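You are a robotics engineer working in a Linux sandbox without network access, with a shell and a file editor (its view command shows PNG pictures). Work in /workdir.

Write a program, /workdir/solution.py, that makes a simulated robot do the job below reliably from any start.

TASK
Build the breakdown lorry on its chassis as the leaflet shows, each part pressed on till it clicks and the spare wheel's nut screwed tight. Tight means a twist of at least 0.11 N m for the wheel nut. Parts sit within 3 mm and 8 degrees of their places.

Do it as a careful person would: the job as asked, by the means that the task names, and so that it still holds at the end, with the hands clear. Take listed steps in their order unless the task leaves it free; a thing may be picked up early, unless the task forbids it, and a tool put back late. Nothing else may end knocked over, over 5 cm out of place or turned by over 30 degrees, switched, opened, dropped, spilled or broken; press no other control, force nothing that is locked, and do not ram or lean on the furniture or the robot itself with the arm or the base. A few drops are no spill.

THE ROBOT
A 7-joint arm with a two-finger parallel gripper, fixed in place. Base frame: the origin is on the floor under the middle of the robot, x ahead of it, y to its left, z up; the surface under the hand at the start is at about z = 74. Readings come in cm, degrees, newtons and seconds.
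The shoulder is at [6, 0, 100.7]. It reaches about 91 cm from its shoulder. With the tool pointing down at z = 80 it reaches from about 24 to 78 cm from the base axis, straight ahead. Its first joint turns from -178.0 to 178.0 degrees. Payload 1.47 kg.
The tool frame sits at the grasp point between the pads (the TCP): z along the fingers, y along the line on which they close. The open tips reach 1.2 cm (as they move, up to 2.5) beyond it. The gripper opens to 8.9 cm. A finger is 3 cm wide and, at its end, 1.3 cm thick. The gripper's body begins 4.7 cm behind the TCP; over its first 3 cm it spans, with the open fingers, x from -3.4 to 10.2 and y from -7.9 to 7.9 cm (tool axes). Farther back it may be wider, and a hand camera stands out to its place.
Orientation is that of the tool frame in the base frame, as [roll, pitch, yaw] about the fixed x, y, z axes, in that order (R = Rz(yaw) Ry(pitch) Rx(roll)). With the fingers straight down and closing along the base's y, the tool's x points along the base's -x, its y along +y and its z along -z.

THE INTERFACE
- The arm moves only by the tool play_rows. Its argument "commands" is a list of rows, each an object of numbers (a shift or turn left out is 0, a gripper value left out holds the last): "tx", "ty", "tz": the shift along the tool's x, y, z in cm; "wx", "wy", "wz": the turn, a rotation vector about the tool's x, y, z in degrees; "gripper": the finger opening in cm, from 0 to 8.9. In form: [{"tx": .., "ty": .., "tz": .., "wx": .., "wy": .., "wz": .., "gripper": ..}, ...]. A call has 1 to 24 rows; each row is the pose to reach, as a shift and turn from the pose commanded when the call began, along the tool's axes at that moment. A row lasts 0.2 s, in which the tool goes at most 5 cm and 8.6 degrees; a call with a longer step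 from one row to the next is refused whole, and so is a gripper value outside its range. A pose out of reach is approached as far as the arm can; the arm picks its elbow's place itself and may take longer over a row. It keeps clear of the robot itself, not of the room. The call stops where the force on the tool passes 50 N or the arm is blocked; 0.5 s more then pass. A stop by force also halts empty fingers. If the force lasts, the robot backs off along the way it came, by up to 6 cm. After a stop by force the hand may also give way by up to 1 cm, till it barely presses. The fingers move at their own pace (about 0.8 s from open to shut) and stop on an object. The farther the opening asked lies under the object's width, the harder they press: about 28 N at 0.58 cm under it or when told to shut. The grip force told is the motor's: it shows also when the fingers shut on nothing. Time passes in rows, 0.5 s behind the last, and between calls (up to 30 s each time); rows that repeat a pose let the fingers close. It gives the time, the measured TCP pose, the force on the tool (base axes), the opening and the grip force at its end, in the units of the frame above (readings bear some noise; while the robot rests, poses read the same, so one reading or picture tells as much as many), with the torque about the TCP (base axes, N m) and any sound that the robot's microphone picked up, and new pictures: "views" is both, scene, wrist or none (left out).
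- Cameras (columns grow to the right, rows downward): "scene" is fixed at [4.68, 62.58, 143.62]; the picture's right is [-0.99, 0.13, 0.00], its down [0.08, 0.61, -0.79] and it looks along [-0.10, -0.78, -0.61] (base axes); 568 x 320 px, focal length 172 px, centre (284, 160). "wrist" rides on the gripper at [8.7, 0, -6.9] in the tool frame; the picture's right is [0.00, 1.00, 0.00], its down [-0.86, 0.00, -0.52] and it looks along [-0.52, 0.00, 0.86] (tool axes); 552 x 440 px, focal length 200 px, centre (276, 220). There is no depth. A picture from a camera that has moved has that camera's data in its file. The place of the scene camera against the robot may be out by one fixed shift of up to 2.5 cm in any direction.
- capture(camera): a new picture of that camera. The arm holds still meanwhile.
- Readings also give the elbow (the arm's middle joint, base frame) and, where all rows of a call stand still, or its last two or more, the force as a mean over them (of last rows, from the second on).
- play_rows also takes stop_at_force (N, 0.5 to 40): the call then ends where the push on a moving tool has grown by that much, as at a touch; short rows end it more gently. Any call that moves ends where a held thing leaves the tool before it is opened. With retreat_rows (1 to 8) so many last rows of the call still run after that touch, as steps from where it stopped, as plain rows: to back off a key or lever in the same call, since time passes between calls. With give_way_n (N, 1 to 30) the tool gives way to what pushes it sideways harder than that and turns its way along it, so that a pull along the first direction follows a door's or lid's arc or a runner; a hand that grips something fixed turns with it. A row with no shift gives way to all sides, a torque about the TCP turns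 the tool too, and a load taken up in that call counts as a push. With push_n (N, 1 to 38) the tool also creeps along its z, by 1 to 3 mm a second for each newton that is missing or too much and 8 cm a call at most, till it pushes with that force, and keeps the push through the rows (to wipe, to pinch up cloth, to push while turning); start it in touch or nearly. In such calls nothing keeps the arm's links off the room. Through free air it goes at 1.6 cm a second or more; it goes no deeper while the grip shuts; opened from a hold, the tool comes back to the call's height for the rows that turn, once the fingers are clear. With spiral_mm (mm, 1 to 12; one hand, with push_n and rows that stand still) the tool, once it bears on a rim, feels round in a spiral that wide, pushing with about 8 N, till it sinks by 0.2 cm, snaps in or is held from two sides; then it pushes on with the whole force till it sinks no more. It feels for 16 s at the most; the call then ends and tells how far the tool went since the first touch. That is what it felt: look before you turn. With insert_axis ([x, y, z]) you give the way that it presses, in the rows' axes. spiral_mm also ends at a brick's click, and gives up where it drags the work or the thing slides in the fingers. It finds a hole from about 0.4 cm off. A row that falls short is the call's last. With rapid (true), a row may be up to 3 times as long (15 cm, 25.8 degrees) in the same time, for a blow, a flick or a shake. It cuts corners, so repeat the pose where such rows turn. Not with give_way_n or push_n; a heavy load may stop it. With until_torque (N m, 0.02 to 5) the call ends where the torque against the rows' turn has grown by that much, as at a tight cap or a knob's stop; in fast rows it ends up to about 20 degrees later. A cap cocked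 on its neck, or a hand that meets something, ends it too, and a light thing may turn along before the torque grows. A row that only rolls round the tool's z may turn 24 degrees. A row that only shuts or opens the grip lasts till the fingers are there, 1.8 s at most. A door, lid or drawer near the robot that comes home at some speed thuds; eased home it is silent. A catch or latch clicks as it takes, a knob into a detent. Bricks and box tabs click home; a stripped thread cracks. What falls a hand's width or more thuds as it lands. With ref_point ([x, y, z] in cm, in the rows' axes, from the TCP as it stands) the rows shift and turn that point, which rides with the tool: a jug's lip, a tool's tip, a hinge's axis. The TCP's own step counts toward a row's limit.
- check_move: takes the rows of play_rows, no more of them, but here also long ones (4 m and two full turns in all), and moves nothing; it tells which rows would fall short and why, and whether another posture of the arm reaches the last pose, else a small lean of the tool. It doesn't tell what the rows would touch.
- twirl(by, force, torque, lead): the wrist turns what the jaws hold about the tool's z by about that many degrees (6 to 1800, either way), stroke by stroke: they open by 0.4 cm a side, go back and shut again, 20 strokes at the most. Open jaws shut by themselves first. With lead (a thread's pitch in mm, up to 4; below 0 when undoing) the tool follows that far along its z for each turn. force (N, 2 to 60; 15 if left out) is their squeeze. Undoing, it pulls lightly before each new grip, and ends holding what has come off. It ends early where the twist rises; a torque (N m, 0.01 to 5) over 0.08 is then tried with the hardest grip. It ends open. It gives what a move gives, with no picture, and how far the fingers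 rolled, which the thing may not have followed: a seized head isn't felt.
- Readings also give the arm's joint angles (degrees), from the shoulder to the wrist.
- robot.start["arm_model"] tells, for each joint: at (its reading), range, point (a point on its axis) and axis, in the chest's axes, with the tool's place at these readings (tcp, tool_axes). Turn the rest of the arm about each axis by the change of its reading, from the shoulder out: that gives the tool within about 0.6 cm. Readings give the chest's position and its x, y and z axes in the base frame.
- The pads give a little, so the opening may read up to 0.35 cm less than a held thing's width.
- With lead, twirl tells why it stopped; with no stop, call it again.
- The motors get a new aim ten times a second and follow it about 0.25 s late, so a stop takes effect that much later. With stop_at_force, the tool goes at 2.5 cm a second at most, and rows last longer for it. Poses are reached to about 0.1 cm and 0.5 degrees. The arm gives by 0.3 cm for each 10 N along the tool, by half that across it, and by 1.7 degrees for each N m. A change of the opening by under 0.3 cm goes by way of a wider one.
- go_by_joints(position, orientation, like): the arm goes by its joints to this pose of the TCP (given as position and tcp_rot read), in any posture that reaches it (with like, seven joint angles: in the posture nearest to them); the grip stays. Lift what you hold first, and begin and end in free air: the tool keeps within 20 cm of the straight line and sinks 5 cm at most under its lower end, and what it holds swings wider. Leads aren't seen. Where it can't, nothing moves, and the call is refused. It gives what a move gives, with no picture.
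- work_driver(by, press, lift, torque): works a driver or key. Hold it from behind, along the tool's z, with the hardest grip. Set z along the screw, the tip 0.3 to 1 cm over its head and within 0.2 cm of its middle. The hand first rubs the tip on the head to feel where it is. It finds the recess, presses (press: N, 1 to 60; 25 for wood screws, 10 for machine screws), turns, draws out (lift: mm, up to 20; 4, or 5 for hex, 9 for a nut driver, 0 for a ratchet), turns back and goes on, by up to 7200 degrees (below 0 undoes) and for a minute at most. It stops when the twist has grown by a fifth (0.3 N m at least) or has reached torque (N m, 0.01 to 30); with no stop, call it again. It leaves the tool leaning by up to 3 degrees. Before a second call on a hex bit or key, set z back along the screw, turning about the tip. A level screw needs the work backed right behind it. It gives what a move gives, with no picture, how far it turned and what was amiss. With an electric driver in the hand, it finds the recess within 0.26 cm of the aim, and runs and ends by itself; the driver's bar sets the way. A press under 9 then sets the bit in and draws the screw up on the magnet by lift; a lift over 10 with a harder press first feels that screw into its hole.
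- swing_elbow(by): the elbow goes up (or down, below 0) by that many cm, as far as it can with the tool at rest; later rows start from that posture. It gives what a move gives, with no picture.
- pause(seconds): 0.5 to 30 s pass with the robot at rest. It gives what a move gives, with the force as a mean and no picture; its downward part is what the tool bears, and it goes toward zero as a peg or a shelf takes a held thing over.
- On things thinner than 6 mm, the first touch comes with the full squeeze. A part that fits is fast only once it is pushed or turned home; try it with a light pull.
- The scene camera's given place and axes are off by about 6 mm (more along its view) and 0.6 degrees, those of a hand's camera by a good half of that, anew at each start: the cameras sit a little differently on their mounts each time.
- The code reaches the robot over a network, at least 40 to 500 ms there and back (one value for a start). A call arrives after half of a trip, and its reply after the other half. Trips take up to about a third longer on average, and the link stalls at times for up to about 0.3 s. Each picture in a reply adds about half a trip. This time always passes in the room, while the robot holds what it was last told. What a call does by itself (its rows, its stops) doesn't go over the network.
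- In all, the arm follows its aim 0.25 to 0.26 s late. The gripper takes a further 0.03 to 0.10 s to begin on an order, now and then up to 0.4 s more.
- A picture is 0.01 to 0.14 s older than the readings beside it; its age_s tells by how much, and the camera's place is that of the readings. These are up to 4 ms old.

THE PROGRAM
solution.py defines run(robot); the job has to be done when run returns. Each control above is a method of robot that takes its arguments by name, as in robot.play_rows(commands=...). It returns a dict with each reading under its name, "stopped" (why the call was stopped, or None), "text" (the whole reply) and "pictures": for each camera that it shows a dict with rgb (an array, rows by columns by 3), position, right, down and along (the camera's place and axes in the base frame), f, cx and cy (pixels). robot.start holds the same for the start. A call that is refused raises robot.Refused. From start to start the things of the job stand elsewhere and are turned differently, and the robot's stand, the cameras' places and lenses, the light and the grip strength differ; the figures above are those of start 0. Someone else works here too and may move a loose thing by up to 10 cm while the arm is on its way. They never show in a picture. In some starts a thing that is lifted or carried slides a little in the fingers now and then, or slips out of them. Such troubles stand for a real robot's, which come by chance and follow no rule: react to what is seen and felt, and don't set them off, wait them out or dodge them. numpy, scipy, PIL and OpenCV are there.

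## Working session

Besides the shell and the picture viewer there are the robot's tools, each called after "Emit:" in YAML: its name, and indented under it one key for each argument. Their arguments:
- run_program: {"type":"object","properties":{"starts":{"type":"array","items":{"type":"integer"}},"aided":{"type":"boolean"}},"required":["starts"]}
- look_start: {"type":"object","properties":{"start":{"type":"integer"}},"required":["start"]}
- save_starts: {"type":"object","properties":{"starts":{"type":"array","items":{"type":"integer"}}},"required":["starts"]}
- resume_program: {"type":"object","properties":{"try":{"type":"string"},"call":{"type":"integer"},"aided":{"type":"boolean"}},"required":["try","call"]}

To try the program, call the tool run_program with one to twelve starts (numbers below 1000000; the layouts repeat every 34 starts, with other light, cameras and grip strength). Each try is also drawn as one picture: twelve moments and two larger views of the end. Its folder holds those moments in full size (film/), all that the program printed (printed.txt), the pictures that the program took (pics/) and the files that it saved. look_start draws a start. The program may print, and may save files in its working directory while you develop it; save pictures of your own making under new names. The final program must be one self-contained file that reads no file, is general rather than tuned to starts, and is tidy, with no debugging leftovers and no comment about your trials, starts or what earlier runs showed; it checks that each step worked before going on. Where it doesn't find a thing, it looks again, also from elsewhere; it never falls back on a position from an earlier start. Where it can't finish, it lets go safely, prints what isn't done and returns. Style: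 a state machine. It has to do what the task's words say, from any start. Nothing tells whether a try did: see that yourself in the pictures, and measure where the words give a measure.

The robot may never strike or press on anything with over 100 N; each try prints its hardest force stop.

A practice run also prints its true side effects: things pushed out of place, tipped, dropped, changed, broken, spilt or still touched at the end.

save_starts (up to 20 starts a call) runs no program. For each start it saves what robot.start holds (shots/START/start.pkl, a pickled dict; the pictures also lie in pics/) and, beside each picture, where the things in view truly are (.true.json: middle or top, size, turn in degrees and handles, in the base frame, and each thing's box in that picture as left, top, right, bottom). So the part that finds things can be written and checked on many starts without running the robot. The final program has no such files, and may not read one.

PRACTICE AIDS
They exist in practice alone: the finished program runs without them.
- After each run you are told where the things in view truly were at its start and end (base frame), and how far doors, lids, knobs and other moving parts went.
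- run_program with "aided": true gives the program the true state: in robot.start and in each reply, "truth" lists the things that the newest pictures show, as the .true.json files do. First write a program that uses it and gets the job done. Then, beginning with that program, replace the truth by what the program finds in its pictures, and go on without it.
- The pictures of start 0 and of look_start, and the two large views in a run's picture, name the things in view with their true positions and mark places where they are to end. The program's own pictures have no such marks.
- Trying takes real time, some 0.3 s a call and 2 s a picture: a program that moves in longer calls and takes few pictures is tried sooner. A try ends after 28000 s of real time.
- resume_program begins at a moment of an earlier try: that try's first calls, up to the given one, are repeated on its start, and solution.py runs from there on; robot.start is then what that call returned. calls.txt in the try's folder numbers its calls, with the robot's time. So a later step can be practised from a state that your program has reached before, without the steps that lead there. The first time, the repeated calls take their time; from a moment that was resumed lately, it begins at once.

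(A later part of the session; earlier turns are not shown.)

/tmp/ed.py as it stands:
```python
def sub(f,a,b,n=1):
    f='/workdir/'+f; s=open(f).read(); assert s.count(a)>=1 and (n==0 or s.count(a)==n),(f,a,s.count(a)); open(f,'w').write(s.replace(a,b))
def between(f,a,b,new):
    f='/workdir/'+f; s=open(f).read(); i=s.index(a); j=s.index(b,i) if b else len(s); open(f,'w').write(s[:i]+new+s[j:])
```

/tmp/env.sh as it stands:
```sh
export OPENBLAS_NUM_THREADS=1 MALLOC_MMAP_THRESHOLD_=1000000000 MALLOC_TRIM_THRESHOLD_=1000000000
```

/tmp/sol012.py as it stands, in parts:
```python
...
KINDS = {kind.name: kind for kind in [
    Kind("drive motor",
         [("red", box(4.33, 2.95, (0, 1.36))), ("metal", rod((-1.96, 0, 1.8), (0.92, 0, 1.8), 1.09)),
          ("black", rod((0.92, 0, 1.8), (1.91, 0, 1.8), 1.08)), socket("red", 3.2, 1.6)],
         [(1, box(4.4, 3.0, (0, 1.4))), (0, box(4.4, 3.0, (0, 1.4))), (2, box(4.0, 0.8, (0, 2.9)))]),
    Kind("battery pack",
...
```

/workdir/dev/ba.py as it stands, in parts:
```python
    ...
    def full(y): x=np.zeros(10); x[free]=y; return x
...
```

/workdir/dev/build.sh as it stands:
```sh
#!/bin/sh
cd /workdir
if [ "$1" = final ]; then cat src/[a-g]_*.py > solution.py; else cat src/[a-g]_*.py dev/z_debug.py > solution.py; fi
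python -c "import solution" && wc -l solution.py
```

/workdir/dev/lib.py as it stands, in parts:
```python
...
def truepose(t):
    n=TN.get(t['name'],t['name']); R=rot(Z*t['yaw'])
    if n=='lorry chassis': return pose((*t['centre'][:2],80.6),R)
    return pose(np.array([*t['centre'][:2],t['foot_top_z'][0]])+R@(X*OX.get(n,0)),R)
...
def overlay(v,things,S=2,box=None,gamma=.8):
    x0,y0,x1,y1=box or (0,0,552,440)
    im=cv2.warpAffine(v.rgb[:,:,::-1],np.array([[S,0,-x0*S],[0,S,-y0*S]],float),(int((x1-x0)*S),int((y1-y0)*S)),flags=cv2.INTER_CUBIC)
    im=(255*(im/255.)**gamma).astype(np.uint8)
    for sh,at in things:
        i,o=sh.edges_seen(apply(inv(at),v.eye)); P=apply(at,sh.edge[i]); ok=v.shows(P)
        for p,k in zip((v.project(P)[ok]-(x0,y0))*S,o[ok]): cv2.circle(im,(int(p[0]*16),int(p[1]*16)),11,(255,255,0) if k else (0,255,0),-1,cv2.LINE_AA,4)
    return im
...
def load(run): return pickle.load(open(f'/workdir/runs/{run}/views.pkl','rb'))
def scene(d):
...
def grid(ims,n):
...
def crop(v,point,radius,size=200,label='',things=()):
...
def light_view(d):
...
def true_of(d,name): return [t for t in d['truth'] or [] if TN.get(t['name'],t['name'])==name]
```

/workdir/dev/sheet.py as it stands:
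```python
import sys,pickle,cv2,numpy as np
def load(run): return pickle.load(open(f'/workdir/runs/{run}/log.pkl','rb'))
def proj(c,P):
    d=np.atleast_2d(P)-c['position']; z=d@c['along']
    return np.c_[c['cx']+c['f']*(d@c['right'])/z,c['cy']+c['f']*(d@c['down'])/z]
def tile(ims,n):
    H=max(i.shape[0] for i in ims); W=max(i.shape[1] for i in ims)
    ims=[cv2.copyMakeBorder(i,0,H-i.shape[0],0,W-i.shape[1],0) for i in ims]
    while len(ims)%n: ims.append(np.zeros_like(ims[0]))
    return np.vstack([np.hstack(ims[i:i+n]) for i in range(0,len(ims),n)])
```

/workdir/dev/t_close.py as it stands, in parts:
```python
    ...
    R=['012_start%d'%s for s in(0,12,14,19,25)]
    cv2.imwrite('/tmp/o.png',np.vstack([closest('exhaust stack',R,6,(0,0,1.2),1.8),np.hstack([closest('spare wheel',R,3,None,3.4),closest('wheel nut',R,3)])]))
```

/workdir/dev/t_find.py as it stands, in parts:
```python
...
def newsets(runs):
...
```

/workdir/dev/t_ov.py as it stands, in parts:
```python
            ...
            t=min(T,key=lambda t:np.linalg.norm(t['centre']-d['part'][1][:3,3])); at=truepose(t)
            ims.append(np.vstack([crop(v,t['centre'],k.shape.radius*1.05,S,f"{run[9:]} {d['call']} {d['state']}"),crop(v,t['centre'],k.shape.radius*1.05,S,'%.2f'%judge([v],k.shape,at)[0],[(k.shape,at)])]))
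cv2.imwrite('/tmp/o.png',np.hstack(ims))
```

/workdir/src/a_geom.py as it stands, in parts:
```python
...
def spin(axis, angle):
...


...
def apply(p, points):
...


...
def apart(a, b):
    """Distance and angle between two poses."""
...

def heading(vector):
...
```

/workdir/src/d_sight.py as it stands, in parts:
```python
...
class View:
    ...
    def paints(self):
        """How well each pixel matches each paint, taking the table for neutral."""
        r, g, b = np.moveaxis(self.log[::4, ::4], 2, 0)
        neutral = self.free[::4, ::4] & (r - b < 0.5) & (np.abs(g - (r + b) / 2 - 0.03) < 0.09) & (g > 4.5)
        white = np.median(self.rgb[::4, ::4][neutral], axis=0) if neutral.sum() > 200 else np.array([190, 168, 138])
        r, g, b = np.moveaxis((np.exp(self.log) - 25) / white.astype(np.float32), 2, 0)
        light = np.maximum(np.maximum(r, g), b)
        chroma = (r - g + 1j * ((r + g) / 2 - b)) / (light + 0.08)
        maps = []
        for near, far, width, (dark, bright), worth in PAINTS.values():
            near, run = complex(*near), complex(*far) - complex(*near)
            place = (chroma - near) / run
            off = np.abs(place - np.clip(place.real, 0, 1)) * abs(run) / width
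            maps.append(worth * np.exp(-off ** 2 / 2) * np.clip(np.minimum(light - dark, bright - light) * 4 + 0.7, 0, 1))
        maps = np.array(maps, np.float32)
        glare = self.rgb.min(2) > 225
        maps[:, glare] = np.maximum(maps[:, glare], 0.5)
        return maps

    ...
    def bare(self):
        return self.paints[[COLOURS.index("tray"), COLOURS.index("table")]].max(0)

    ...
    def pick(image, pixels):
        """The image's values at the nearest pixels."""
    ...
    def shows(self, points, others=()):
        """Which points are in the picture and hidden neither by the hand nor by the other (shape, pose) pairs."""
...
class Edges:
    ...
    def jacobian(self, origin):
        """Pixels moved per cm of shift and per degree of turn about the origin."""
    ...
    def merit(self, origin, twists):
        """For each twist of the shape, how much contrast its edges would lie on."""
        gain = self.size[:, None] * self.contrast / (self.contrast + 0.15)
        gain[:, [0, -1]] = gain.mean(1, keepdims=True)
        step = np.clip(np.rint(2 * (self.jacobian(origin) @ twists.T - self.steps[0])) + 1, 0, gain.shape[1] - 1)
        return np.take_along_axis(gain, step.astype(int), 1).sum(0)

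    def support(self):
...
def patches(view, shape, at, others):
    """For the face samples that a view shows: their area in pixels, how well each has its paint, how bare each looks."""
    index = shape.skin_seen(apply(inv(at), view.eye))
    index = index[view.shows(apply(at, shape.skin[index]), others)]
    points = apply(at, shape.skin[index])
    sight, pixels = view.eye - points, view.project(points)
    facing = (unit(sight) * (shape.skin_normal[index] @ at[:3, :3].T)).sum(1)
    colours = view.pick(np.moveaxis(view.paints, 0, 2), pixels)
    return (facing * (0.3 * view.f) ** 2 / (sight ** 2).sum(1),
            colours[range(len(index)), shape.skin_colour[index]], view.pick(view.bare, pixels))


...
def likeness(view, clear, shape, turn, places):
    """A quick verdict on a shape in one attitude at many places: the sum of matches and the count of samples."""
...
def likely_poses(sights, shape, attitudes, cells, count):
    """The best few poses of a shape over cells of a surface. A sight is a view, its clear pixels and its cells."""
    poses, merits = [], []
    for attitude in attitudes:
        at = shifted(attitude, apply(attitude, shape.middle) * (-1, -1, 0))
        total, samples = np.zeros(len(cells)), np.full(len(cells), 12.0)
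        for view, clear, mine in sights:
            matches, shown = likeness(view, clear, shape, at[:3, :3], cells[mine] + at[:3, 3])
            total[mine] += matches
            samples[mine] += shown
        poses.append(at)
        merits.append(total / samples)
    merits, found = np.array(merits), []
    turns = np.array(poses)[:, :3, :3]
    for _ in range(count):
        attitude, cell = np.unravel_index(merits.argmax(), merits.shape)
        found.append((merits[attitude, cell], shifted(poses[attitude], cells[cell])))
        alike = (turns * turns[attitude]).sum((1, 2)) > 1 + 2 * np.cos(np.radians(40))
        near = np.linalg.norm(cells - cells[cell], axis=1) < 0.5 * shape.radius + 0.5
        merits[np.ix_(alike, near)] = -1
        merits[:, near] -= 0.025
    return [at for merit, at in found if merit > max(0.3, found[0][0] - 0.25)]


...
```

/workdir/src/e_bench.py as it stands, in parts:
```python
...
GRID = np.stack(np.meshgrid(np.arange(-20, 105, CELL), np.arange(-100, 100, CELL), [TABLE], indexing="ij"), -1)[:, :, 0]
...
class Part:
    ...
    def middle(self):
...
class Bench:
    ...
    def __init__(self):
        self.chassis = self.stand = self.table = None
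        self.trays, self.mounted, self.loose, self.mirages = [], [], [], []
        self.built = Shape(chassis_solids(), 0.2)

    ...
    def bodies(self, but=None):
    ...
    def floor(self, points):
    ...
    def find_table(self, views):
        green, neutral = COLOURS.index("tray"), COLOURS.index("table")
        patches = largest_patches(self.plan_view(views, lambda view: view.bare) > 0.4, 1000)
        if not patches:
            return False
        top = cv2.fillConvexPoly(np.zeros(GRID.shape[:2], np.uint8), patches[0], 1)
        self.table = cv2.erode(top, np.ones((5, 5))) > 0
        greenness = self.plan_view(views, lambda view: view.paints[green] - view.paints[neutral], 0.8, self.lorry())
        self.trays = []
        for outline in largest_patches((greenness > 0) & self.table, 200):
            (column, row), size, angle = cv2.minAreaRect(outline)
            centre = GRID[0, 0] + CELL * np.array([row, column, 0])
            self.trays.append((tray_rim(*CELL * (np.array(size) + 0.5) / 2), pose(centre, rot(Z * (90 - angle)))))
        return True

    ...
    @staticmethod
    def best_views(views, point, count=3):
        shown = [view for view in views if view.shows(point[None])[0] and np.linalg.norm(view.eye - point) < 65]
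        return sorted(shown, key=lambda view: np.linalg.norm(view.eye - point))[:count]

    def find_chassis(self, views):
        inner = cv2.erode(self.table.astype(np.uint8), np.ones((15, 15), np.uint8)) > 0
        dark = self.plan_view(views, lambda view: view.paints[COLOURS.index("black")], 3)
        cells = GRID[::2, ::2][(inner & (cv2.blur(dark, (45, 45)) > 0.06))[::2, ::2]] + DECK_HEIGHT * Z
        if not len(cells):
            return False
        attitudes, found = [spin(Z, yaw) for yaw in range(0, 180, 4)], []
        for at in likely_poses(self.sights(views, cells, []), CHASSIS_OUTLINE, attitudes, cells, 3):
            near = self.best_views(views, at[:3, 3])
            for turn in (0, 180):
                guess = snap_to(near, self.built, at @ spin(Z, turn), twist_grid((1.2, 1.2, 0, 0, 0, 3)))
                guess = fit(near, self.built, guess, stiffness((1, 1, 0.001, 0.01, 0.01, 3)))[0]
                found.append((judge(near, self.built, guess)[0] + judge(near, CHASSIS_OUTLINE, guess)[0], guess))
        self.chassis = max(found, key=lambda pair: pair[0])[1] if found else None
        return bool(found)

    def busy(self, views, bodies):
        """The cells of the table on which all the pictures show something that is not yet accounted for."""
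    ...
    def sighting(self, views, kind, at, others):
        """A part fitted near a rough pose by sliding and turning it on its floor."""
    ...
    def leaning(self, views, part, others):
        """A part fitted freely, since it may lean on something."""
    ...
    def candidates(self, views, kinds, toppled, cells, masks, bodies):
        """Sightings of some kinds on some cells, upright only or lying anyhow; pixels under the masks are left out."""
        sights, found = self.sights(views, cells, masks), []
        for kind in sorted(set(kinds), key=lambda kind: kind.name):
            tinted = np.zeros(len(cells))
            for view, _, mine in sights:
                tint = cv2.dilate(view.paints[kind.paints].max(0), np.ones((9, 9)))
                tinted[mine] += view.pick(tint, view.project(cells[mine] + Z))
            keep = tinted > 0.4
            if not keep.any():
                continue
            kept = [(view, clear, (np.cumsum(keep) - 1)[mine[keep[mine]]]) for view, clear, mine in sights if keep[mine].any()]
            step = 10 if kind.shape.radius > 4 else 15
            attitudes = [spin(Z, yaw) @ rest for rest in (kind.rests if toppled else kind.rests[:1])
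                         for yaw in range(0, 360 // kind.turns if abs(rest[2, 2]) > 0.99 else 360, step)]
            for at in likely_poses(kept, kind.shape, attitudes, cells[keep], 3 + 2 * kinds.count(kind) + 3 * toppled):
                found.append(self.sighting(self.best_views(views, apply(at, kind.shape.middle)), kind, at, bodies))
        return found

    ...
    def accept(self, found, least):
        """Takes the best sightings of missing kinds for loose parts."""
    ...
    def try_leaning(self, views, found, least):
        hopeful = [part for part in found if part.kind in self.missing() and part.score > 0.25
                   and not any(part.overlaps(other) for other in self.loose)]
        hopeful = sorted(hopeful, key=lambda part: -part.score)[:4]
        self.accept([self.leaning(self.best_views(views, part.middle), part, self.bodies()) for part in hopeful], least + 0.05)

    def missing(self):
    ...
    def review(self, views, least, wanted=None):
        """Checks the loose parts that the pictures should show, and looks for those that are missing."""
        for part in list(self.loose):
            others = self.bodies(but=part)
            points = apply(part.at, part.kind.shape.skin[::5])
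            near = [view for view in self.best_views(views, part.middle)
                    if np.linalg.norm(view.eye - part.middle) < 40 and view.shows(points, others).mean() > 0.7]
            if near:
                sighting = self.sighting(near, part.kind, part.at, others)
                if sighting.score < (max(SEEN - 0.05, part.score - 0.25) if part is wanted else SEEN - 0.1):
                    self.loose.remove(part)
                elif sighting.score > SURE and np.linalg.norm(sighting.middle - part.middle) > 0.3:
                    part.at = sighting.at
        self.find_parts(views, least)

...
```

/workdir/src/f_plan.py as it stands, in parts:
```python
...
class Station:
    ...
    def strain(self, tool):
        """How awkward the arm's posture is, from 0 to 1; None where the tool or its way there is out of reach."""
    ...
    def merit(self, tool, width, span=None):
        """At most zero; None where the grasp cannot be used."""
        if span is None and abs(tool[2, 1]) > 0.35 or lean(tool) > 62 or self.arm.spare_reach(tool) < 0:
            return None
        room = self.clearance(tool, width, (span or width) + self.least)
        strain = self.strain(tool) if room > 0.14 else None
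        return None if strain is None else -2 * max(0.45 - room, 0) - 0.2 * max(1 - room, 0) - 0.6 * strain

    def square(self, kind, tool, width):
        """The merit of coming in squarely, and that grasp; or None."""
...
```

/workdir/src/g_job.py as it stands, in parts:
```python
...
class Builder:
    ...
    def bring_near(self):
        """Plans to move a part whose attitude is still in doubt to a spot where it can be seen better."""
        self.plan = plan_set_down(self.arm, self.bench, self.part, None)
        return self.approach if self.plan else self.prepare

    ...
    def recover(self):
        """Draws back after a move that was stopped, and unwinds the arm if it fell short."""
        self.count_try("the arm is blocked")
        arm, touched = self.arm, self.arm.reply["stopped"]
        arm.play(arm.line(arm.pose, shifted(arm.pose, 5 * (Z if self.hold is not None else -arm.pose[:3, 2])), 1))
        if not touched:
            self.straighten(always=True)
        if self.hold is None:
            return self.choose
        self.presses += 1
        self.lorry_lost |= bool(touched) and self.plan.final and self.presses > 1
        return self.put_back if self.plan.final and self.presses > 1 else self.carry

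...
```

```bash
cd /workdir/dev; . /tmp/env.sh; grep -h 'survey>' ../runs/014_start*/trace.txt | sed 's/.*missing//' ; sed -n 76,83p ../runs/014_start11/trace.txt | cut -c1-250; python - <<'E'
from lib import *
S,model=pickle.load(open('/workdir/runs/014_start11/snaps.pkl','rb'))
for d in S:
    if 196<=d['call']<=212 and d['state'] in('approach',):
        print(d['call'],[(n,a[:3,3].round(1),round(s,2)) for n,a,s in d['loose']], d['trays'][0][0],d['trays'][0][1][:3,3],d['trays'][1][0],d['trays'][1][1][:3,3])
        t=d['part'][1]@d['entry'][0]; print(t)
L=load('014_start11'); ims=[]
for d in L:
    if 196<=d['call']<=215:
        v,B=scene(d); im=overlay(v,[p.body for p in B.loose]+B.trays,1); cv2.putText(im,f"{d['call']} {d['state']}",(5,20),0,.6,(255,0,255),2); ims.append(im)
cv2.imwrite('/tmp/o.png',grid(ims[:6],3))
E
```

```text
 ['exhaust stack'] cal 0.65
 [] cal 0.69
 [] cal 0.64
 [] cal 0.62
 [] cal 0.65
 [] cal 0.69
 [] cal 0.64
 [] cal 0.65
 [] cal 0.69
 [] cal 0.67
[180 570s] prepare>approach final True w 5.8 q 1.29 skew 0 lean 0 tip [0.   0.   0.65]
[186 592s] approach>grip  above 0.58
[188 596s] grip>carry gap 5.79 force 25.8
[190 602s] align>press chassis [-0.15  0.04 -0.02] est-true [ 0.05 -0.06  0.1 ] 0.0 tilt 0 hand 0.88 n893 track 0.72
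[196 618s] press>release off [-0.01  0.01  0.07] F [ 1.6 -0.5  4. ]
[198 622s] release>choose est-true [ 0.07  0.01 -0.01] 0.0 tilt 0 shown 0.54
[198 622s] choose>locate ==== wheel nut try 1
[201 636s] locate>prepare  views 2 score 0.70 up 1.00 est-true [ 0.01 -0.01 -0.  ] 0.0 tilt 0 lead 96
201 [('light bar', array([37. , -4.3, 74. ]), np.float64(0.72)), ('crane jib', array([ 60.3, -37.5,  74.4]), np.float64(0.67)), ('crane post', array([ 45.6, -49.1,  74. ]), np.float64(0.66)), ('wheel nut', array([ 36.8, -31.5,  74. ]), np.float64(0.7)), ('exhaust stack', array([ 43.1, -24.6,  74.4]), np.float64(0.6)), ('exhaust stack', array([ 43.2, -30.4,  74.4]), np.float64(0.49))] [12.75 12.75  1.2 ] [52. 29. 74.] [12.75 12.45  1.2 ] [ 52.  -33.1  74. ]
[[ -0.97  -0.24   0.    36.81]
 [ -0.24   0.97   0.   -31.51]
 [ -0.     0.    -1.    76.84]
 [  0.     0.     0.     1.  ]]
211 [('light bar', array([37. , -4.3, 74. ]), np.float64(0.72)), ('crane jib', array([ 60.3, -37.5,  74.4]), np.float64(0.67)), ('crane post', array([ 45.6, -49.1,  74. ]), np.float64(0.66)), ('wheel nut', array([ 36.8, -31.6,  74. ]), np.float64(0.68)), ('exhaust stack', array([ 43.1, -24.6,  74.4]), np.float64(0.6)), ('exhaust stack', array([ 43.2, -30.4,  74.4]), np.float64(0.49))] [12.75 12.75  1.2 ] [52. 29. 74.] [12.75 12.45  1.2 ] [ 52.  -33.1  74. ]
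[[ -1.    -0.09   0.    36.77]
 [ -0.09   1.     0.   -31.55]
 [ -0.     0.    -1.    77.03]
 [  0.     0.     0.     1.  ]]
```

View /tmp/o.png

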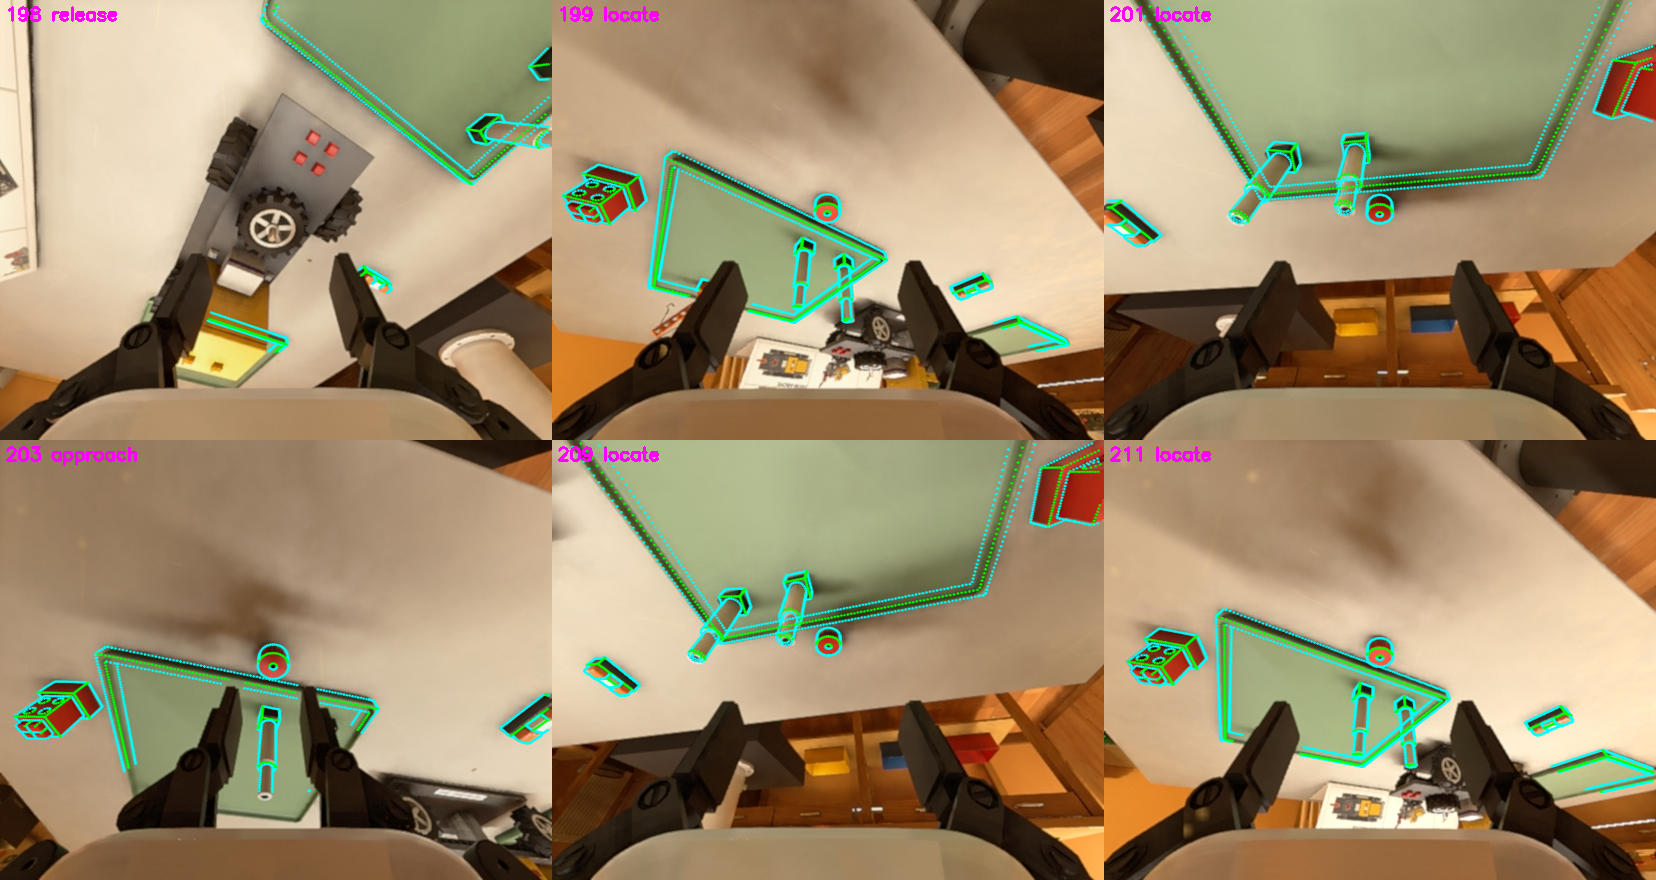

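```bash
cd /workdir/dev; . /tmp/env.sh; python - <<'E'
from lib import *
for run in sorted(glob.glob('/workdir/runs/01[24]_start*/views.pkl')):
    L=pickle.load(open(run,'rb')); T={}
    for d in L[:20]:
        for t in d['truth'] or []:
            if 'tray' in t['name']: T[t['name']]=t
    d=L[20]; out=[]
    for h,a in d['trays']:
        t=min(T.values(),key=lambda t:np.linalg.norm(t['centre']-a[:3,3]))
        out.append(f"{2*h[:2]} c{(a[:3,3]-t['centre'])[:2]} y{(heading(a[:,0])-t['yaw']+45)%90-45:.1f}")
    print(run.split('/')[3],t['size'],*out)
E
```

```text
012_start0 [25.0, 26.0, 1.2] [26.1 24.9] c[0.1 0.1] y0.0 [26.1 24.9] c[ 0.1 -0.1] y0.0
012_start12 [25.0, 26.0, 1.2] [26.1 24.9] c[ 0.1 -0.3] y0.0 [24.9 26.1] c[0.1 0.1] y0.0
012_start14 [25.0, 26.0, 1.2] [25.5 24.9] c[0.  0.1] y0.0 [25.5 24.9] c[ 0.  -0.3] y0.0
012_start19 [25.0, 26.0, 1.2] [26.1 24.9] c[0.1 0.1] y0.0 [26.1 24.9] c[ 0.1 -0.1] y0.0
012_start22 [25.0, 26.0, 1.2] [25.5 24.9] c[0.  0.1] y0.0 [25.5 24.9] c[ 0.  -0.1] y0.0
012_start25 [25.0, 26.0, 1.2] [24.9 25.5] c[ 0.  -0.1] y0.0 [25.5 24.9] c[ 0.  -0.3] y0.0
012_start28 [25.0, 26.0, 1.2] [26.1 24.9] c[ 0.1 -0.3] y0.0 [24.9 26.1] c[0.1 0.1] y0.0
012_start33 [25.0, 26.0, 1.2] [25.5 24.9] c[0.  0.1] y0.0 [25.5 24.9] c[ 0.  -0.3] y0.0
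014_start1 [25.0, 26.0, 1.2] [26.1 25.5] c[0.1 0. ] y0.0 [26.1 24.9] c[0.1 0.1] y0.0
014_start10 [25.0, 26.0, 1.2] [26.1 25.5] c[0.3 0. ] y0.0 [26.1 24.9] c[ 0.3 -0.1] y0.0
014_start11 [25.0, 26.0, 1.2] [25.5 25.5] c[0. 0.] y0.0 [25.5 24.9] c[ 0.  -0.1] y0.0
014_start28 [25.0, 26.0, 1.2] [26.1 24.9] c[ 0.1 -0.3] y0.0 [24.9 26.1] c[0.1 0.1] y0.0
014_start3 [25.0, 26.0, 1.2] [26.1 24.9] c[-0.1  0.1] y0.0 [24.9 26.7] c[ 0.2 -0.1] y0.0
014_start33 [25.0, 26.0, 1.2] [25.5 25.5] c[0. 0.] y0.0 [25.5 24.9] c[0.  0.1] y0.0
014_start4 [25.0, 26.0, 1.2] [26.1 25.5] c[0.1 0. ] y0.0 [26.1 24.9] c[0.1 0.1] y0.0
014_start5 [25.0, 26.0, 1.2] [25.5 25.5] c[0. 0.] y0.0 [25.5 24.9] c[0.  0.1] y0.0
014_start7 [25.0, 26.0, 1.2] [26.1 25.5] c[0.3 0. ] y0.0 [24.9 25.5] c[0.  0.1] y0.0
014_start8 [25.0, 26.0, 1.2] [26.1 25.5] c[0.1 0. ] y0.0 [26.1 24.9] c[0.1 0.1] y0.0
```

```bash
cd /workdir/dev; . /tmp/env.sh; python - <<'E'
from lib import *
L=load('014_start4'); ims=[]
for d in L:
    if 233<=d['call']<=241:
        v,B=scene(d); p=B.loose[d['index']]
        print(d['call'],p.middle,p.at[2,:3].round(2),'%.2f'%p.score,[t['centre'] for t in true_of(d,'exhaust stack')])
        ims.append(crop(v,(48,-23,78),9,330,f"{d['call']}",[q.body for q in B.loose]))
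cv2.imwrite('/tmp/o.png',grid(ims,3))
E
```

```text
234 [ 57.08 -11.89  74.77] [-0.   -1.   -0.04] 0.63 [[48.0, -19.5, 78.3], [48.0, -25.5, 78.3]]
236 [ 57.08 -11.89  74.77] [-0.   -1.   -0.04] 0.63 [[48.0, -19.5, 78.3], [48.0, -25.5, 78.3]]
237 [58.46 -8.78 75.68] [-0.13 -0.98 -0.15] 0.47 [[48.0, -19.5, 78.3], [48.0, -25.5, 78.3]]
238 [56.29 -8.73 75.09] [-0.23 -0.92 -0.32] 0.00 [[48.0, -19.5, 78.3], [48.0, -25.5, 78.3]]
239 [ 48.02 -19.53  78.31] [ 0. -0.  1.] 0.60 [[48.0, -19.5, 78.3], [48.0, -25.5, 78.3]]
241 [ 48.02 -19.53  78.31] [ 0. -0.  1.] 0.60 [[48.0, -19.5, 78.3], [48.0, -25.5, 78.3]]
```

View /tmp/o.png

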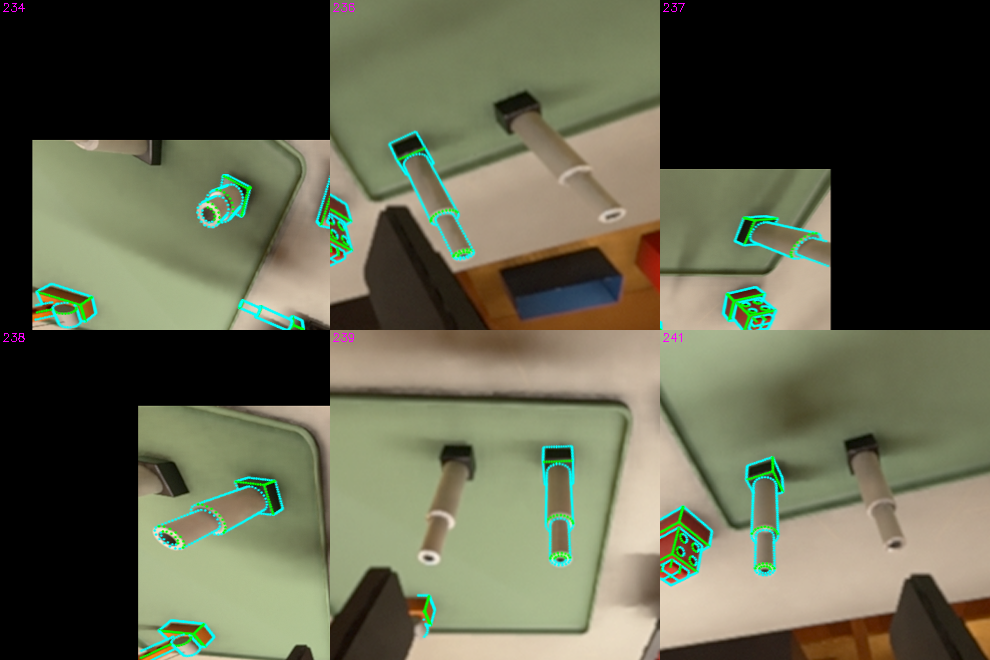

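```bash
cd /workdir/dev; . /tmp/env.sh; cat t_find.py; python - <<'E'
from lib import *
for f in sorted(glob.glob('/workdir/runs/014_start*/snaps.pkl')):
    S,model=pickle.load(open(f,'rb')); d=[d for d in S if d['state']=='choose'][0]
    print(f.split('/')[3],[(a[:3,3].round(0).tolist(),round(float(a[2,2]),1),round(float(s),2)) for n,a,s in d['loose'] if n=='exhaust stack'], 'low:',[(n,round(float(s),2)) for n,a,s in d['loose'] if s<.6 and n!='exhaust stack'])
L=load('014_start4'); ims=[]
for d in L[:13]:
    v=light_view(d)
    if v.shows(np.array([[57,-12,75.]]))[0]: 
        _,B=scene(L[14]); ims.append(crop(v,(53,-17,76),14,330,f"{d['call']}",[q.body for q in B.loose]))
cv2.imwrite('/tmp/o.png',grid(ims,4))
E
```

```text
from lib import *
def sets():
    for s,L in datasets():
        cam=Camera(); V=[mkview(cam,r) for _,r in L if 'wrist' in (r.get('pictures') or {})]
        yield f'old{s}',V,truths(L),cam
def newsets(runs):
    for run in runs:
        L=load(run); i=[k for k,d in enumerate(L) if d['state']!='survey'][0]; _,B=scene(L[i])
        V=[light_view(dict(d,mount=L[i]['mount'])) for d in L[:i]]
        T={(t['name'],tuple(np.round(t['centre']))):t for d in L[:i] for t in d['truth']}
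        yield run,V,list(T.values()),B
if __name__=='__main__':
  for run,V,T,B in newsets(sys.argv[1:]):
    B.loose=[]; t0=time.time(); F=[]; acc=B.accept
    def spy(found,least): F.extend(found); acc(found,least)
    B.accept=spy; B.find_parts(V,SEEN); T=[t for t in T if TN.get(t['name'],t['name']) in KINDS]
    def right(p): return [t for t in T if TN.get(t['name'],t['name'])==p.kind.name and np.linalg.norm(t['centre'][:2]-p.middle[:2])<1.2]
    o=[]
    for p in sorted(B.loose,key=lambda p:p.score):
        r=right(p); bad='' if r and (r[0]['tilt'] or p.kind.same(p.at,truepose(r[0]))) else '?' if r else '!GHOST%s'%p.middle
        if bad or len(o)<3: o.append(f'{p.kind.name}{bad} {p.score:.2f}')
    G=sorted({id(p):p for p in F if not right(p) and B.has_room(p)}.values(),key=lambda p:-p.score)[:2]
    print(run,'%.0fs'%(time.time()-t0),'; '.join(o),'| missing',[k.name for k in B.missing()],'| ghosts',[(p.kind.name,round(p.score,2)) for p in G])
014_start1 [([48.0, -20.0, 74.0], 1.0, 0.64)] low: []
014_start10 [([43.0, -24.0, 74.0], 1.0, 0.67), ([43.0, -31.0, 74.0], 1.0, 0.55)] low: []
014_start11 [([43.0, -25.0, 74.0], 1.0, 0.6), ([43.0, -30.0, 74.0], 1.0, 0.49)] low: [('drive motor', 0.53)]
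014_start28 [([48.0, -40.0, 74.0], 1.0, 0.6), ([48.0, -34.0, 74.0], 1.0, 0.6)] low: []
014_start3 [([53.0, -30.0, 74.0], 1.0, 0.63), ([53.0, -36.0, 74.0], 1.0, 0.6)] low: []
014_start33 [([43.0, -26.0, 74.0], 1.0, 0.64), ([43.0, -20.0, 74.0], 1.0, 0.62)] low: []
014_start4 [([48.0, -20.0, 74.0], 1.0, 0.6), ([57.0, -8.0, 75.0], -0.0, 0.63)] low: []
014_start5 [([43.0, -20.0, 74.0], 1.0, 0.61), ([43.0, -26.0, 74.0], 1.0, 0.61)] low: []
014_start7 [([43.0, -26.0, 74.0], 1.0, 0.64), ([43.0, -20.0, 74.0], 1.0, 0.63)] low: []
014_start8 [([48.0, -20.0, 74.0], 1.0, 0.65), ([48.0, -26.0, 74.0], 1.0, 0.61)] low: []
```

View /tmp/o.png

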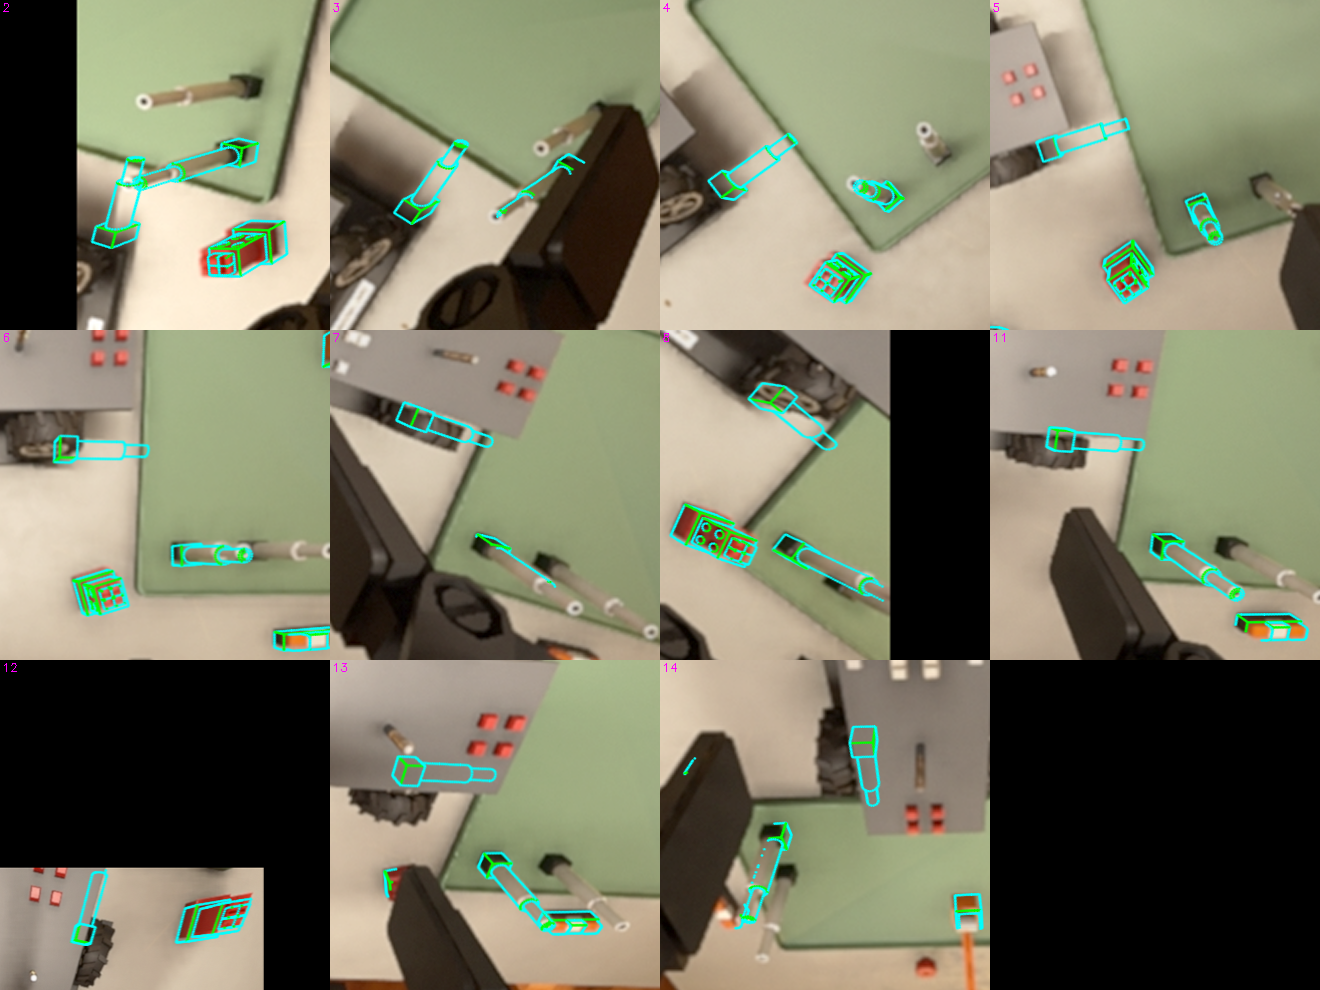

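```bash
cd /workdir; . /tmp/env.sh; python - <<'E'
import sys; sys.path.insert(0,'/tmp')
from ed import *
sub('src/d_sight.py','''        maps = np.array(maps, np.float32)
''','''        maps = np.array(maps, np.float16)
''')
sub('src/d_sight.py','''COLOURS.index("table")]].max(0)''','''COLOURS.index("table")]].astype(np.float32).max(0)''')
sub('src/d_sight.py','''        step = np.clip(np.rint(2 * (self.jacobian(origin) @ twists.T - self.steps[0])) + 1, 0, gain.shape[1] - 1)
        return np.take_along_axis(gain, step.astype(int), 1).sum(0)
''','''        jacobian, merits = self.jacobian(origin), []
        for some in np.array_split(twists, len(twists) // 500 + 1):
            step = np.clip(np.rint(2 * (jacobian @ some.T - self.steps[0])) + 1, 0, gain.shape[1] - 1)
            merits.append(np.take_along_axis(gain, step.astype(int), 1).sum(0))
        return np.concatenate(merits)
''')
sub('src/d_sight.py','''    colours = view.pick(np.moveaxis(view.paints, 0, 2), pixels)
''','''    colours = view.pick(np.moveaxis(view.paints, 0, 2), pixels).astype(float)
''')
sub('src/e_bench.py','cv2.dilate(view.paints[kind.paints].max(0), np.ones((9, 9)))','cv2.dilate(view.paints[kind.paints].astype(np.float32).max(0), np.ones((9, 9)))')
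sub('src/e_bench.py','''    def best_views(views, point, count=3):
        shown = [view for view in views if view.shows(point[None])[0] and np.linalg.norm(view.eye - point) < 65]
        return sorted(shown, key=lambda view: np.linalg.norm(view.eye - point))[:count]
''','''    def best_views(views, shape, at, others=(), reach=65, least=0.3):
        """The three views that show a shape best, from within reach and by no less than a share of it."""
        points, rated = apply(at, shape.skin[::len(shape.skin) // 30]), []
        for view in views:
            distance = np.linalg.norm(view.eye - apply(at, shape.middle))
            share = view.shows(points, others).mean() if distance < reach else 0
            rated += [(distance / share ** 2, view)] if share > least else []
        return [view for _, view in sorted(rated, key=lambda pair: pair[0])[:3]]
''')
sub('src/e_bench.py','near = self.best_views(views, at[:3, 3])','near = self.best_views(views, self.built, at)')
sub('src/e_bench.py','self.best_views(views, apply(at, kind.shape.middle))','self.best_views(views, kind.shape, at, bodies)')
sub('src/e_bench.py','''        self.accept([self.leaning(self.best_views(views, part.middle), part, self.bodies()) for part in hopeful], least + 0.05)
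''','''        others = self.bodies()
        self.accept([self.leaning(self.best_views(views, *part.body, others), part, others) for part in hopeful], least + 0.05)
''')
sub('src/e_bench.py','''            points = apply(part.at, part.kind.shape.skin[::5])
            near = [view for view in self.best_views(views, part.middle)
                    if np.linalg.norm(view.eye - part.middle) < 40 and view.shows(points, others).mean() > 0.7]
            if near:
''','''            if near := self.best_views(views, *part.body, others, 40, 0.7):
''')
sub('src/e_bench.py','(np.array(size) + 0.5)','(np.array(size) + 1)')
E
cd dev; env -u MALLOC_MMAP_THRESHOLD_ -u MALLOC_TRIM_THRESHOLD_ python t_mem.py 014_start4; (python t_find.py 014_start{1,10,11,28,3} 012_start{0,12,14,19} > /tmp/a.txt & python t_find.py 014_start{33,4,5,7,8} 012_start{22,25,28,33} > /tmp/b.txt; wait); cat /tmp/a.txt /tmp/b.txt
```

```text
import 92 MB peak 93 now 1.4s
load 121 MB peak 96 now 1.5s
views 154 MB peak 154 now 1.8s
table 243 MB peak 243 now 4.2s
chassis 253 MB peak 253 now 6.5s
cal 260 MB peak 260 now 7.9s
parts 298 MB peak 298 now 22.1s
grasps 395 MB peak 394 now 50.5s
014_start1 22s exhaust stack 0.64; light bar 0.66; dashboard 0.67 | missing ['exhaust stack'] | ghosts [('exhaust stack', np.float64(0.49)), ('bumper', np.float64(0.45))]
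014_start10 15s seat 0.58; dashboard 0.60; exhaust stack 0.63; crane post? 0.75 | missing [] | ghosts [('bumper', np.float64(0.48)), ('battery pack', np.float64(0.34))]
014_start11 21s exhaust stack 0.49; drive motor 0.53; exhaust stack 0.60 | missing [] | ghosts [('bumper', np.float64(0.46)), ('bumper', np.float64(0.46))]
014_start28 13s exhaust stack 0.59; exhaust stack 0.60; drive motor 0.60 | missing [] | ghosts [('battery pack', np.float64(0.41)), ('wheel nut', np.float64(0.34))]
014_start3 12s exhaust stack 0.60; exhaust stack 0.62; dashboard 0.64 | missing [] | ghosts [('bumper', np.float64(0.4)), ('bumper', np.float64(0.39))]
012_start0 15s exhaust stack 0.55; exhaust stack 0.55; drive motor 0.60 | missing [] | ghosts [('exhaust stack', np.float64(0.43)), ('bumper', np.float64(0.41))]
012_start12 16s exhaust stack 0.58; exhaust stack 0.62; drive motor 0.66 | missing [] | ghosts [('exhaust stack', np.float64(0.29)), ('exhaust stack', np.float64(0.23))]
012_start14 14s drive motor 0.64; exhaust stack 0.64; exhaust stack 0.64; bumper? 0.78 | missing [] | ghosts [('battery pack', np.float64(0.33)), ('dashboard', np.float64(0.27))]
012_start19 19s drive motor 0.57; exhaust stack 0.62; exhaust stack 0.63; bumper? 0.74; crane post? 0.78 | missing [] | ghosts [('bumper', np.float64(0.46)), ('bumper', np.float64(0.37))]
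014_start33 16s exhaust stack 0.62; exhaust stack 0.64; light bar 0.65; bumper? 0.81 | missing [] | ghosts [('bumper', np.float64(0.56)), ('bumper', np.float64(0.52))]
014_start4 13s exhaust stack 0.58; exhaust stack 0.60; light bar 0.64 | missing [] | ghosts [('bumper', np.float64(0.46)), ('bumper', np.float64(0.41))]
014_start5 15s exhaust stack 0.61; dashboard 0.61; exhaust stack 0.61 | missing [] | ghosts [('bumper', np.float64(0.46)), ('bumper', np.float64(0.45))]
014_start7 13s exhaust stack 0.63; exhaust stack 0.64; spare wheel 0.66; bumper? 0.75 | missing [] | ghosts [('bumper', np.float64(0.55)), ('bumper', np.float64(0.52))]
014_start8 13s exhaust stack 0.62; exhaust stack 0.65; spare wheel 0.67 | missing [] | ghosts [('bumper', np.float64(0.48)), ('battery pack', np.float64(0.42))]
012_start22 16s exhaust stack 0.52; exhaust stack 0.54; spare wheel 0.60; crane post? 0.65; bumper? 0.74 | missing [] | ghosts [('bumper', np.float64(0.41)), ('bumper', np.float64(0.41))]
012_start25 11s exhaust stack 0.60; spare wheel 0.63; drive motor 0.63 | missing [] | ghosts [('bumper', np.float64(0.43)), ('bumper', np.float64(0.4))]
012_start28 15s drive motor 0.59; exhaust stack 0.59; battery pack 0.61; bumper? 0.63 | missing [] | ghosts [('bumper', np.float64(0.4)), ('wheel nut', np.float64(0.35))]
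012_start33 13s exhaust stack 0.62; exhaust stack 0.63; light bar 0.67; bumper? 0.80 | missing [] | ghosts [('bumper', np.float64(0.57)), ('bumper', np.float64(0.5))]
```

```bash
cd /workdir/dev; . /tmp/env.sh; python - <<'E'
from t_find import *
ims=[]
for run,V,T,B in newsets(['014_start1','014_start11']):
    k=KINDS['exhaust stack']; B.loose=[p for p in B.loose if p.kind is not k]
    cells=GRID[B.busy(V,B.bodies())]; cells[:,2]=B.floor(cells)
    for t in [t for t in T if t['name']=='exhaust stack']:
        at=truepose(t); bv=B.best_views(V,k.shape,at,B.bodies()); s=B.sighting(bv,k,at,B.bodies())
        print(run,at[:3,3],'%.2f'%s.score,[V.index(v) for v in bv],'nearest busy',np.linalg.norm(cells-at[:3,3],axis=1).min())
        ims+=[crop(v,t['centre'],7,220,'',[s.body]) for v in bv]
    F=B.candidates(V,[k,k],False,cells,B.bodies(),B.bodies()); print([(p.middle.round(1).tolist(),round(float(p.score),2)) for p in F])
cv2.imwrite('/tmp/o.png',grid(ims,6))
E
```

```text
014_start1 [ 48.  -19.5  74.4] 0.64 [6, 5, 9] nearest busy 0.22360679775018233
014_start1 [ 48.  -25.5  74.4] 0.61 [6, 9, 4] nearest busy 0.22360679775015693
[([48.0, -19.5, 78.3], 0.63), ([34.7, 34.8, 77.9], 0.21), ([48.0, -19.5, 78.3], 0.64)]
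014_start11 [ 43.  -24.5  74.4] 0.62 [2, 9, 11] nearest busy 0.09999999999928377
014_start11 [ 43.  -30.5  74.4] 0.49 [2, 0, 9] nearest busy 0.09999999999934062
[([43.2, -30.4, 78.3], 0.48), ([43.2, -30.4, 78.3], 0.49), ([54.5, -45.7, 77.9], 0.32), ([43.1, -24.6, 78.3], 0.6)]
```

View /tmp/o.png

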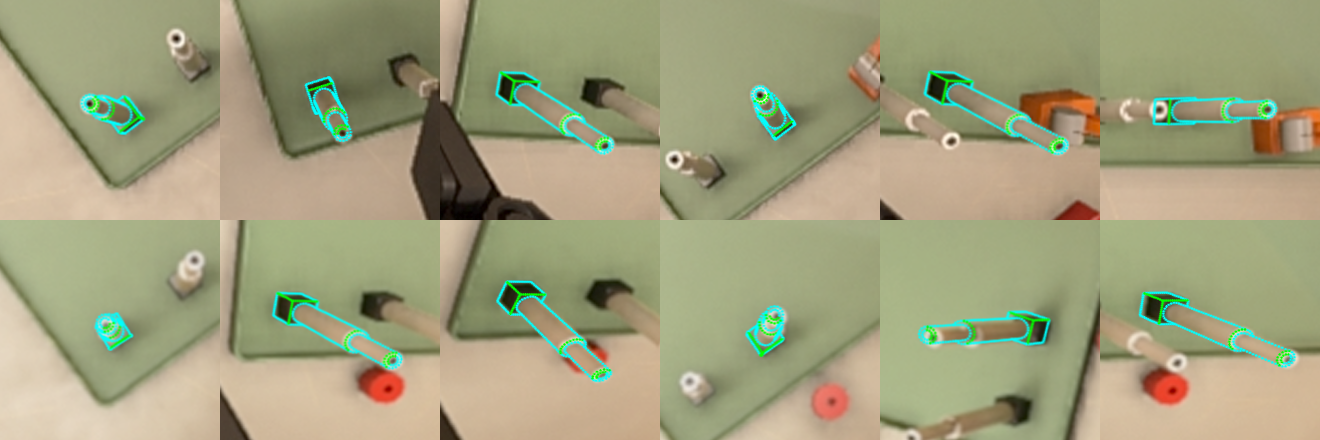

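```bash
cd /workdir/dev; . /tmp/env.sh; python - <<'E'
from t_find import *
for run,V,T,B in newsets(['014_start1','014_start11','014_start4','014_start10','012_start22','012_start0']):
    k=KINDS['exhaust stack']; B.loose=[p for p in B.loose if p.kind is not k]
    cells=GRID[B.busy(V,B.bodies())]; cells[:,2]=B.floor(cells)
    sights=B.sights(V,cells,B.bodies()); M=[]
    for yaw in range(0,90,15):
        at=spin(Z,yaw); total, samples = np.zeros(len(cells)), np.full(len(cells), 12.0)
        for view, clear, mine in sights:
            m,s=likeness(view,clear,k.shape,at[:3,:3],cells[mine]); total[mine]+=m; samples[mine]+=s
        M.append(total/samples)
    M=np.max(M,0); far=np.ones(len(cells),bool); o=[]
    for t in [t for t in T if t['name']=='exhaust stack']:
        d=np.linalg.norm((cells-t['centre'])[:,:2],axis=1); o.append('%.2f'%M[d<.7].max()); far&=d>3
    print(run,o,'others',np.sort(M[far])[::-1][[0,3,10,30]],len(cells))
E
```

```text
014_start1 ['0.39', '0.29'] others [0.36 0.29 0.27 0.25] 2359
014_start11 ['0.31', '0.35'] others [0.31 0.29 0.27 0.26] 1996
014_start4 ['0.35', '0.30'] others [0.28 0.27 0.26 0.25] 2194
014_start10 ['0.36', '0.41'] others [0.33 0.32 0.29 0.27] 2068
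012_start22 ['0.35', '0.32'] others [0.39 0.32 0.29 0.27] 1979
012_start0 ['0.35', '0.31'] others [0.29 0.27 0.26 0.25] 2385
```

```bash
cd /workdir; . /tmp/env.sh; python - <<'E'
import sys; sys.path.insert(0,'/tmp')
from ed import *
sub('src/d_sight.py','max(0.3, found[0][0] - 0.25)','max(0.25, found[0][0] - 0.25)')
sub('src/e_bench.py','self.trays, self.mounted, self.loose, self.mirages = [], [], [], []','self.trays, self.mounted, self.loose, self.mirages, self.touches = [], [], [], [], []')
sub('src/f_plan.py','''        strain = self.strain(tool) if room > 0.14 else None
        return None if strain is None else -2 * max(0.45 - room, 0) - 0.2 * max(1 - room, 0) - 0.6 * strain
''','''        strain = self.strain(tool) if room > 0.14 else None
        touches = sum(apart(tool, touch)[0] < 3 and abs(tool[:3, 1] @ touch[:3, 1]) > 0.95 for touch in self.bench.touches)
        return None if strain is None else -2 * max(0.45 - room, 0) - 0.2 * max(1 - room, 0) - 0.6 * strain - touches
''')
sub('src/g_job.py','''        arm, touched = self.arm, self.arm.reply["stopped"]
''','''        arm, touched = self.arm, self.arm.reply["stopped"]
        self.bench.touches += [arm.pose] if touched and self.hold is None else []
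''')
sub('src/g_job.py','''"""Draws back after a move that was stopped, and unwinds the arm if it fell short."""''','''"""Draws back after a move that was stopped; notes where the hand touched, or unwinds the arm if it fell short."""''')
E
cd dev; (python t_find.py 014_start{1,10,11} 012_start{0,19} > /tmp/a.txt & python t_find.py 014_start{33,4} 012_start{22,28,33} > /tmp/b.txt; wait); cat /tmp/a.txt /tmp/b.txt | sed 's/np.float64//g'
```

```text
014_start1 21s exhaust stack 0.60; exhaust stack 0.64; light bar 0.66 | missing [] | ghosts [('bumper', (0.45)), ('bumper', (0.34))]
014_start10 14s seat 0.58; dashboard 0.60; exhaust stack 0.63; crane post? 0.75 | missing [] | ghosts [('bumper', (0.48)), ('battery pack', (0.34))]
014_start11 21s exhaust stack 0.49; drive motor 0.53; exhaust stack 0.60 | missing [] | ghosts [('bumper', (0.46)), ('bumper', (0.46))]
012_start0 18s exhaust stack 0.55; exhaust stack 0.55; drive motor 0.60 | missing [] | ghosts [('exhaust stack', (0.43)), ('bumper', (0.41))]
012_start19 18s drive motor 0.57; exhaust stack 0.63; exhaust stack 0.63; bumper? 0.74; crane post? 0.78 | missing [] | ghosts [('bumper', (0.46)), ('bumper', (0.37))]
014_start33 20s exhaust stack 0.62; exhaust stack 0.64; light bar 0.65; bumper? 0.81 | missing [] | ghosts [('bumper', (0.56)), ('bumper', (0.52))]
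014_start4 14s exhaust stack 0.58; exhaust stack 0.60; light bar 0.64 | missing [] | ghosts [('bumper', (0.46)), ('bumper', (0.41))]
012_start22 16s exhaust stack 0.52; exhaust stack 0.54; spare wheel 0.60; crane post? 0.65; bumper? 0.74 | missing [] | ghosts [('bumper', (0.41)), ('bumper', (0.41))]
012_start28 15s drive motor 0.59; exhaust stack 0.59; battery pack 0.61; bumper? 0.63 | missing [] | ghosts [('bumper', (0.4)), ('wheel nut', (0.35))]
012_start33 14s exhaust stack 0.62; exhaust stack 0.63; light bar 0.67; bumper? 0.80 | missing [] | ghosts [('bumper', (0.57)), ('bumper', (0.5))]
```

```bash
cd /workdir; sh dev/build.sh
```

```text
2086 solution.py
```

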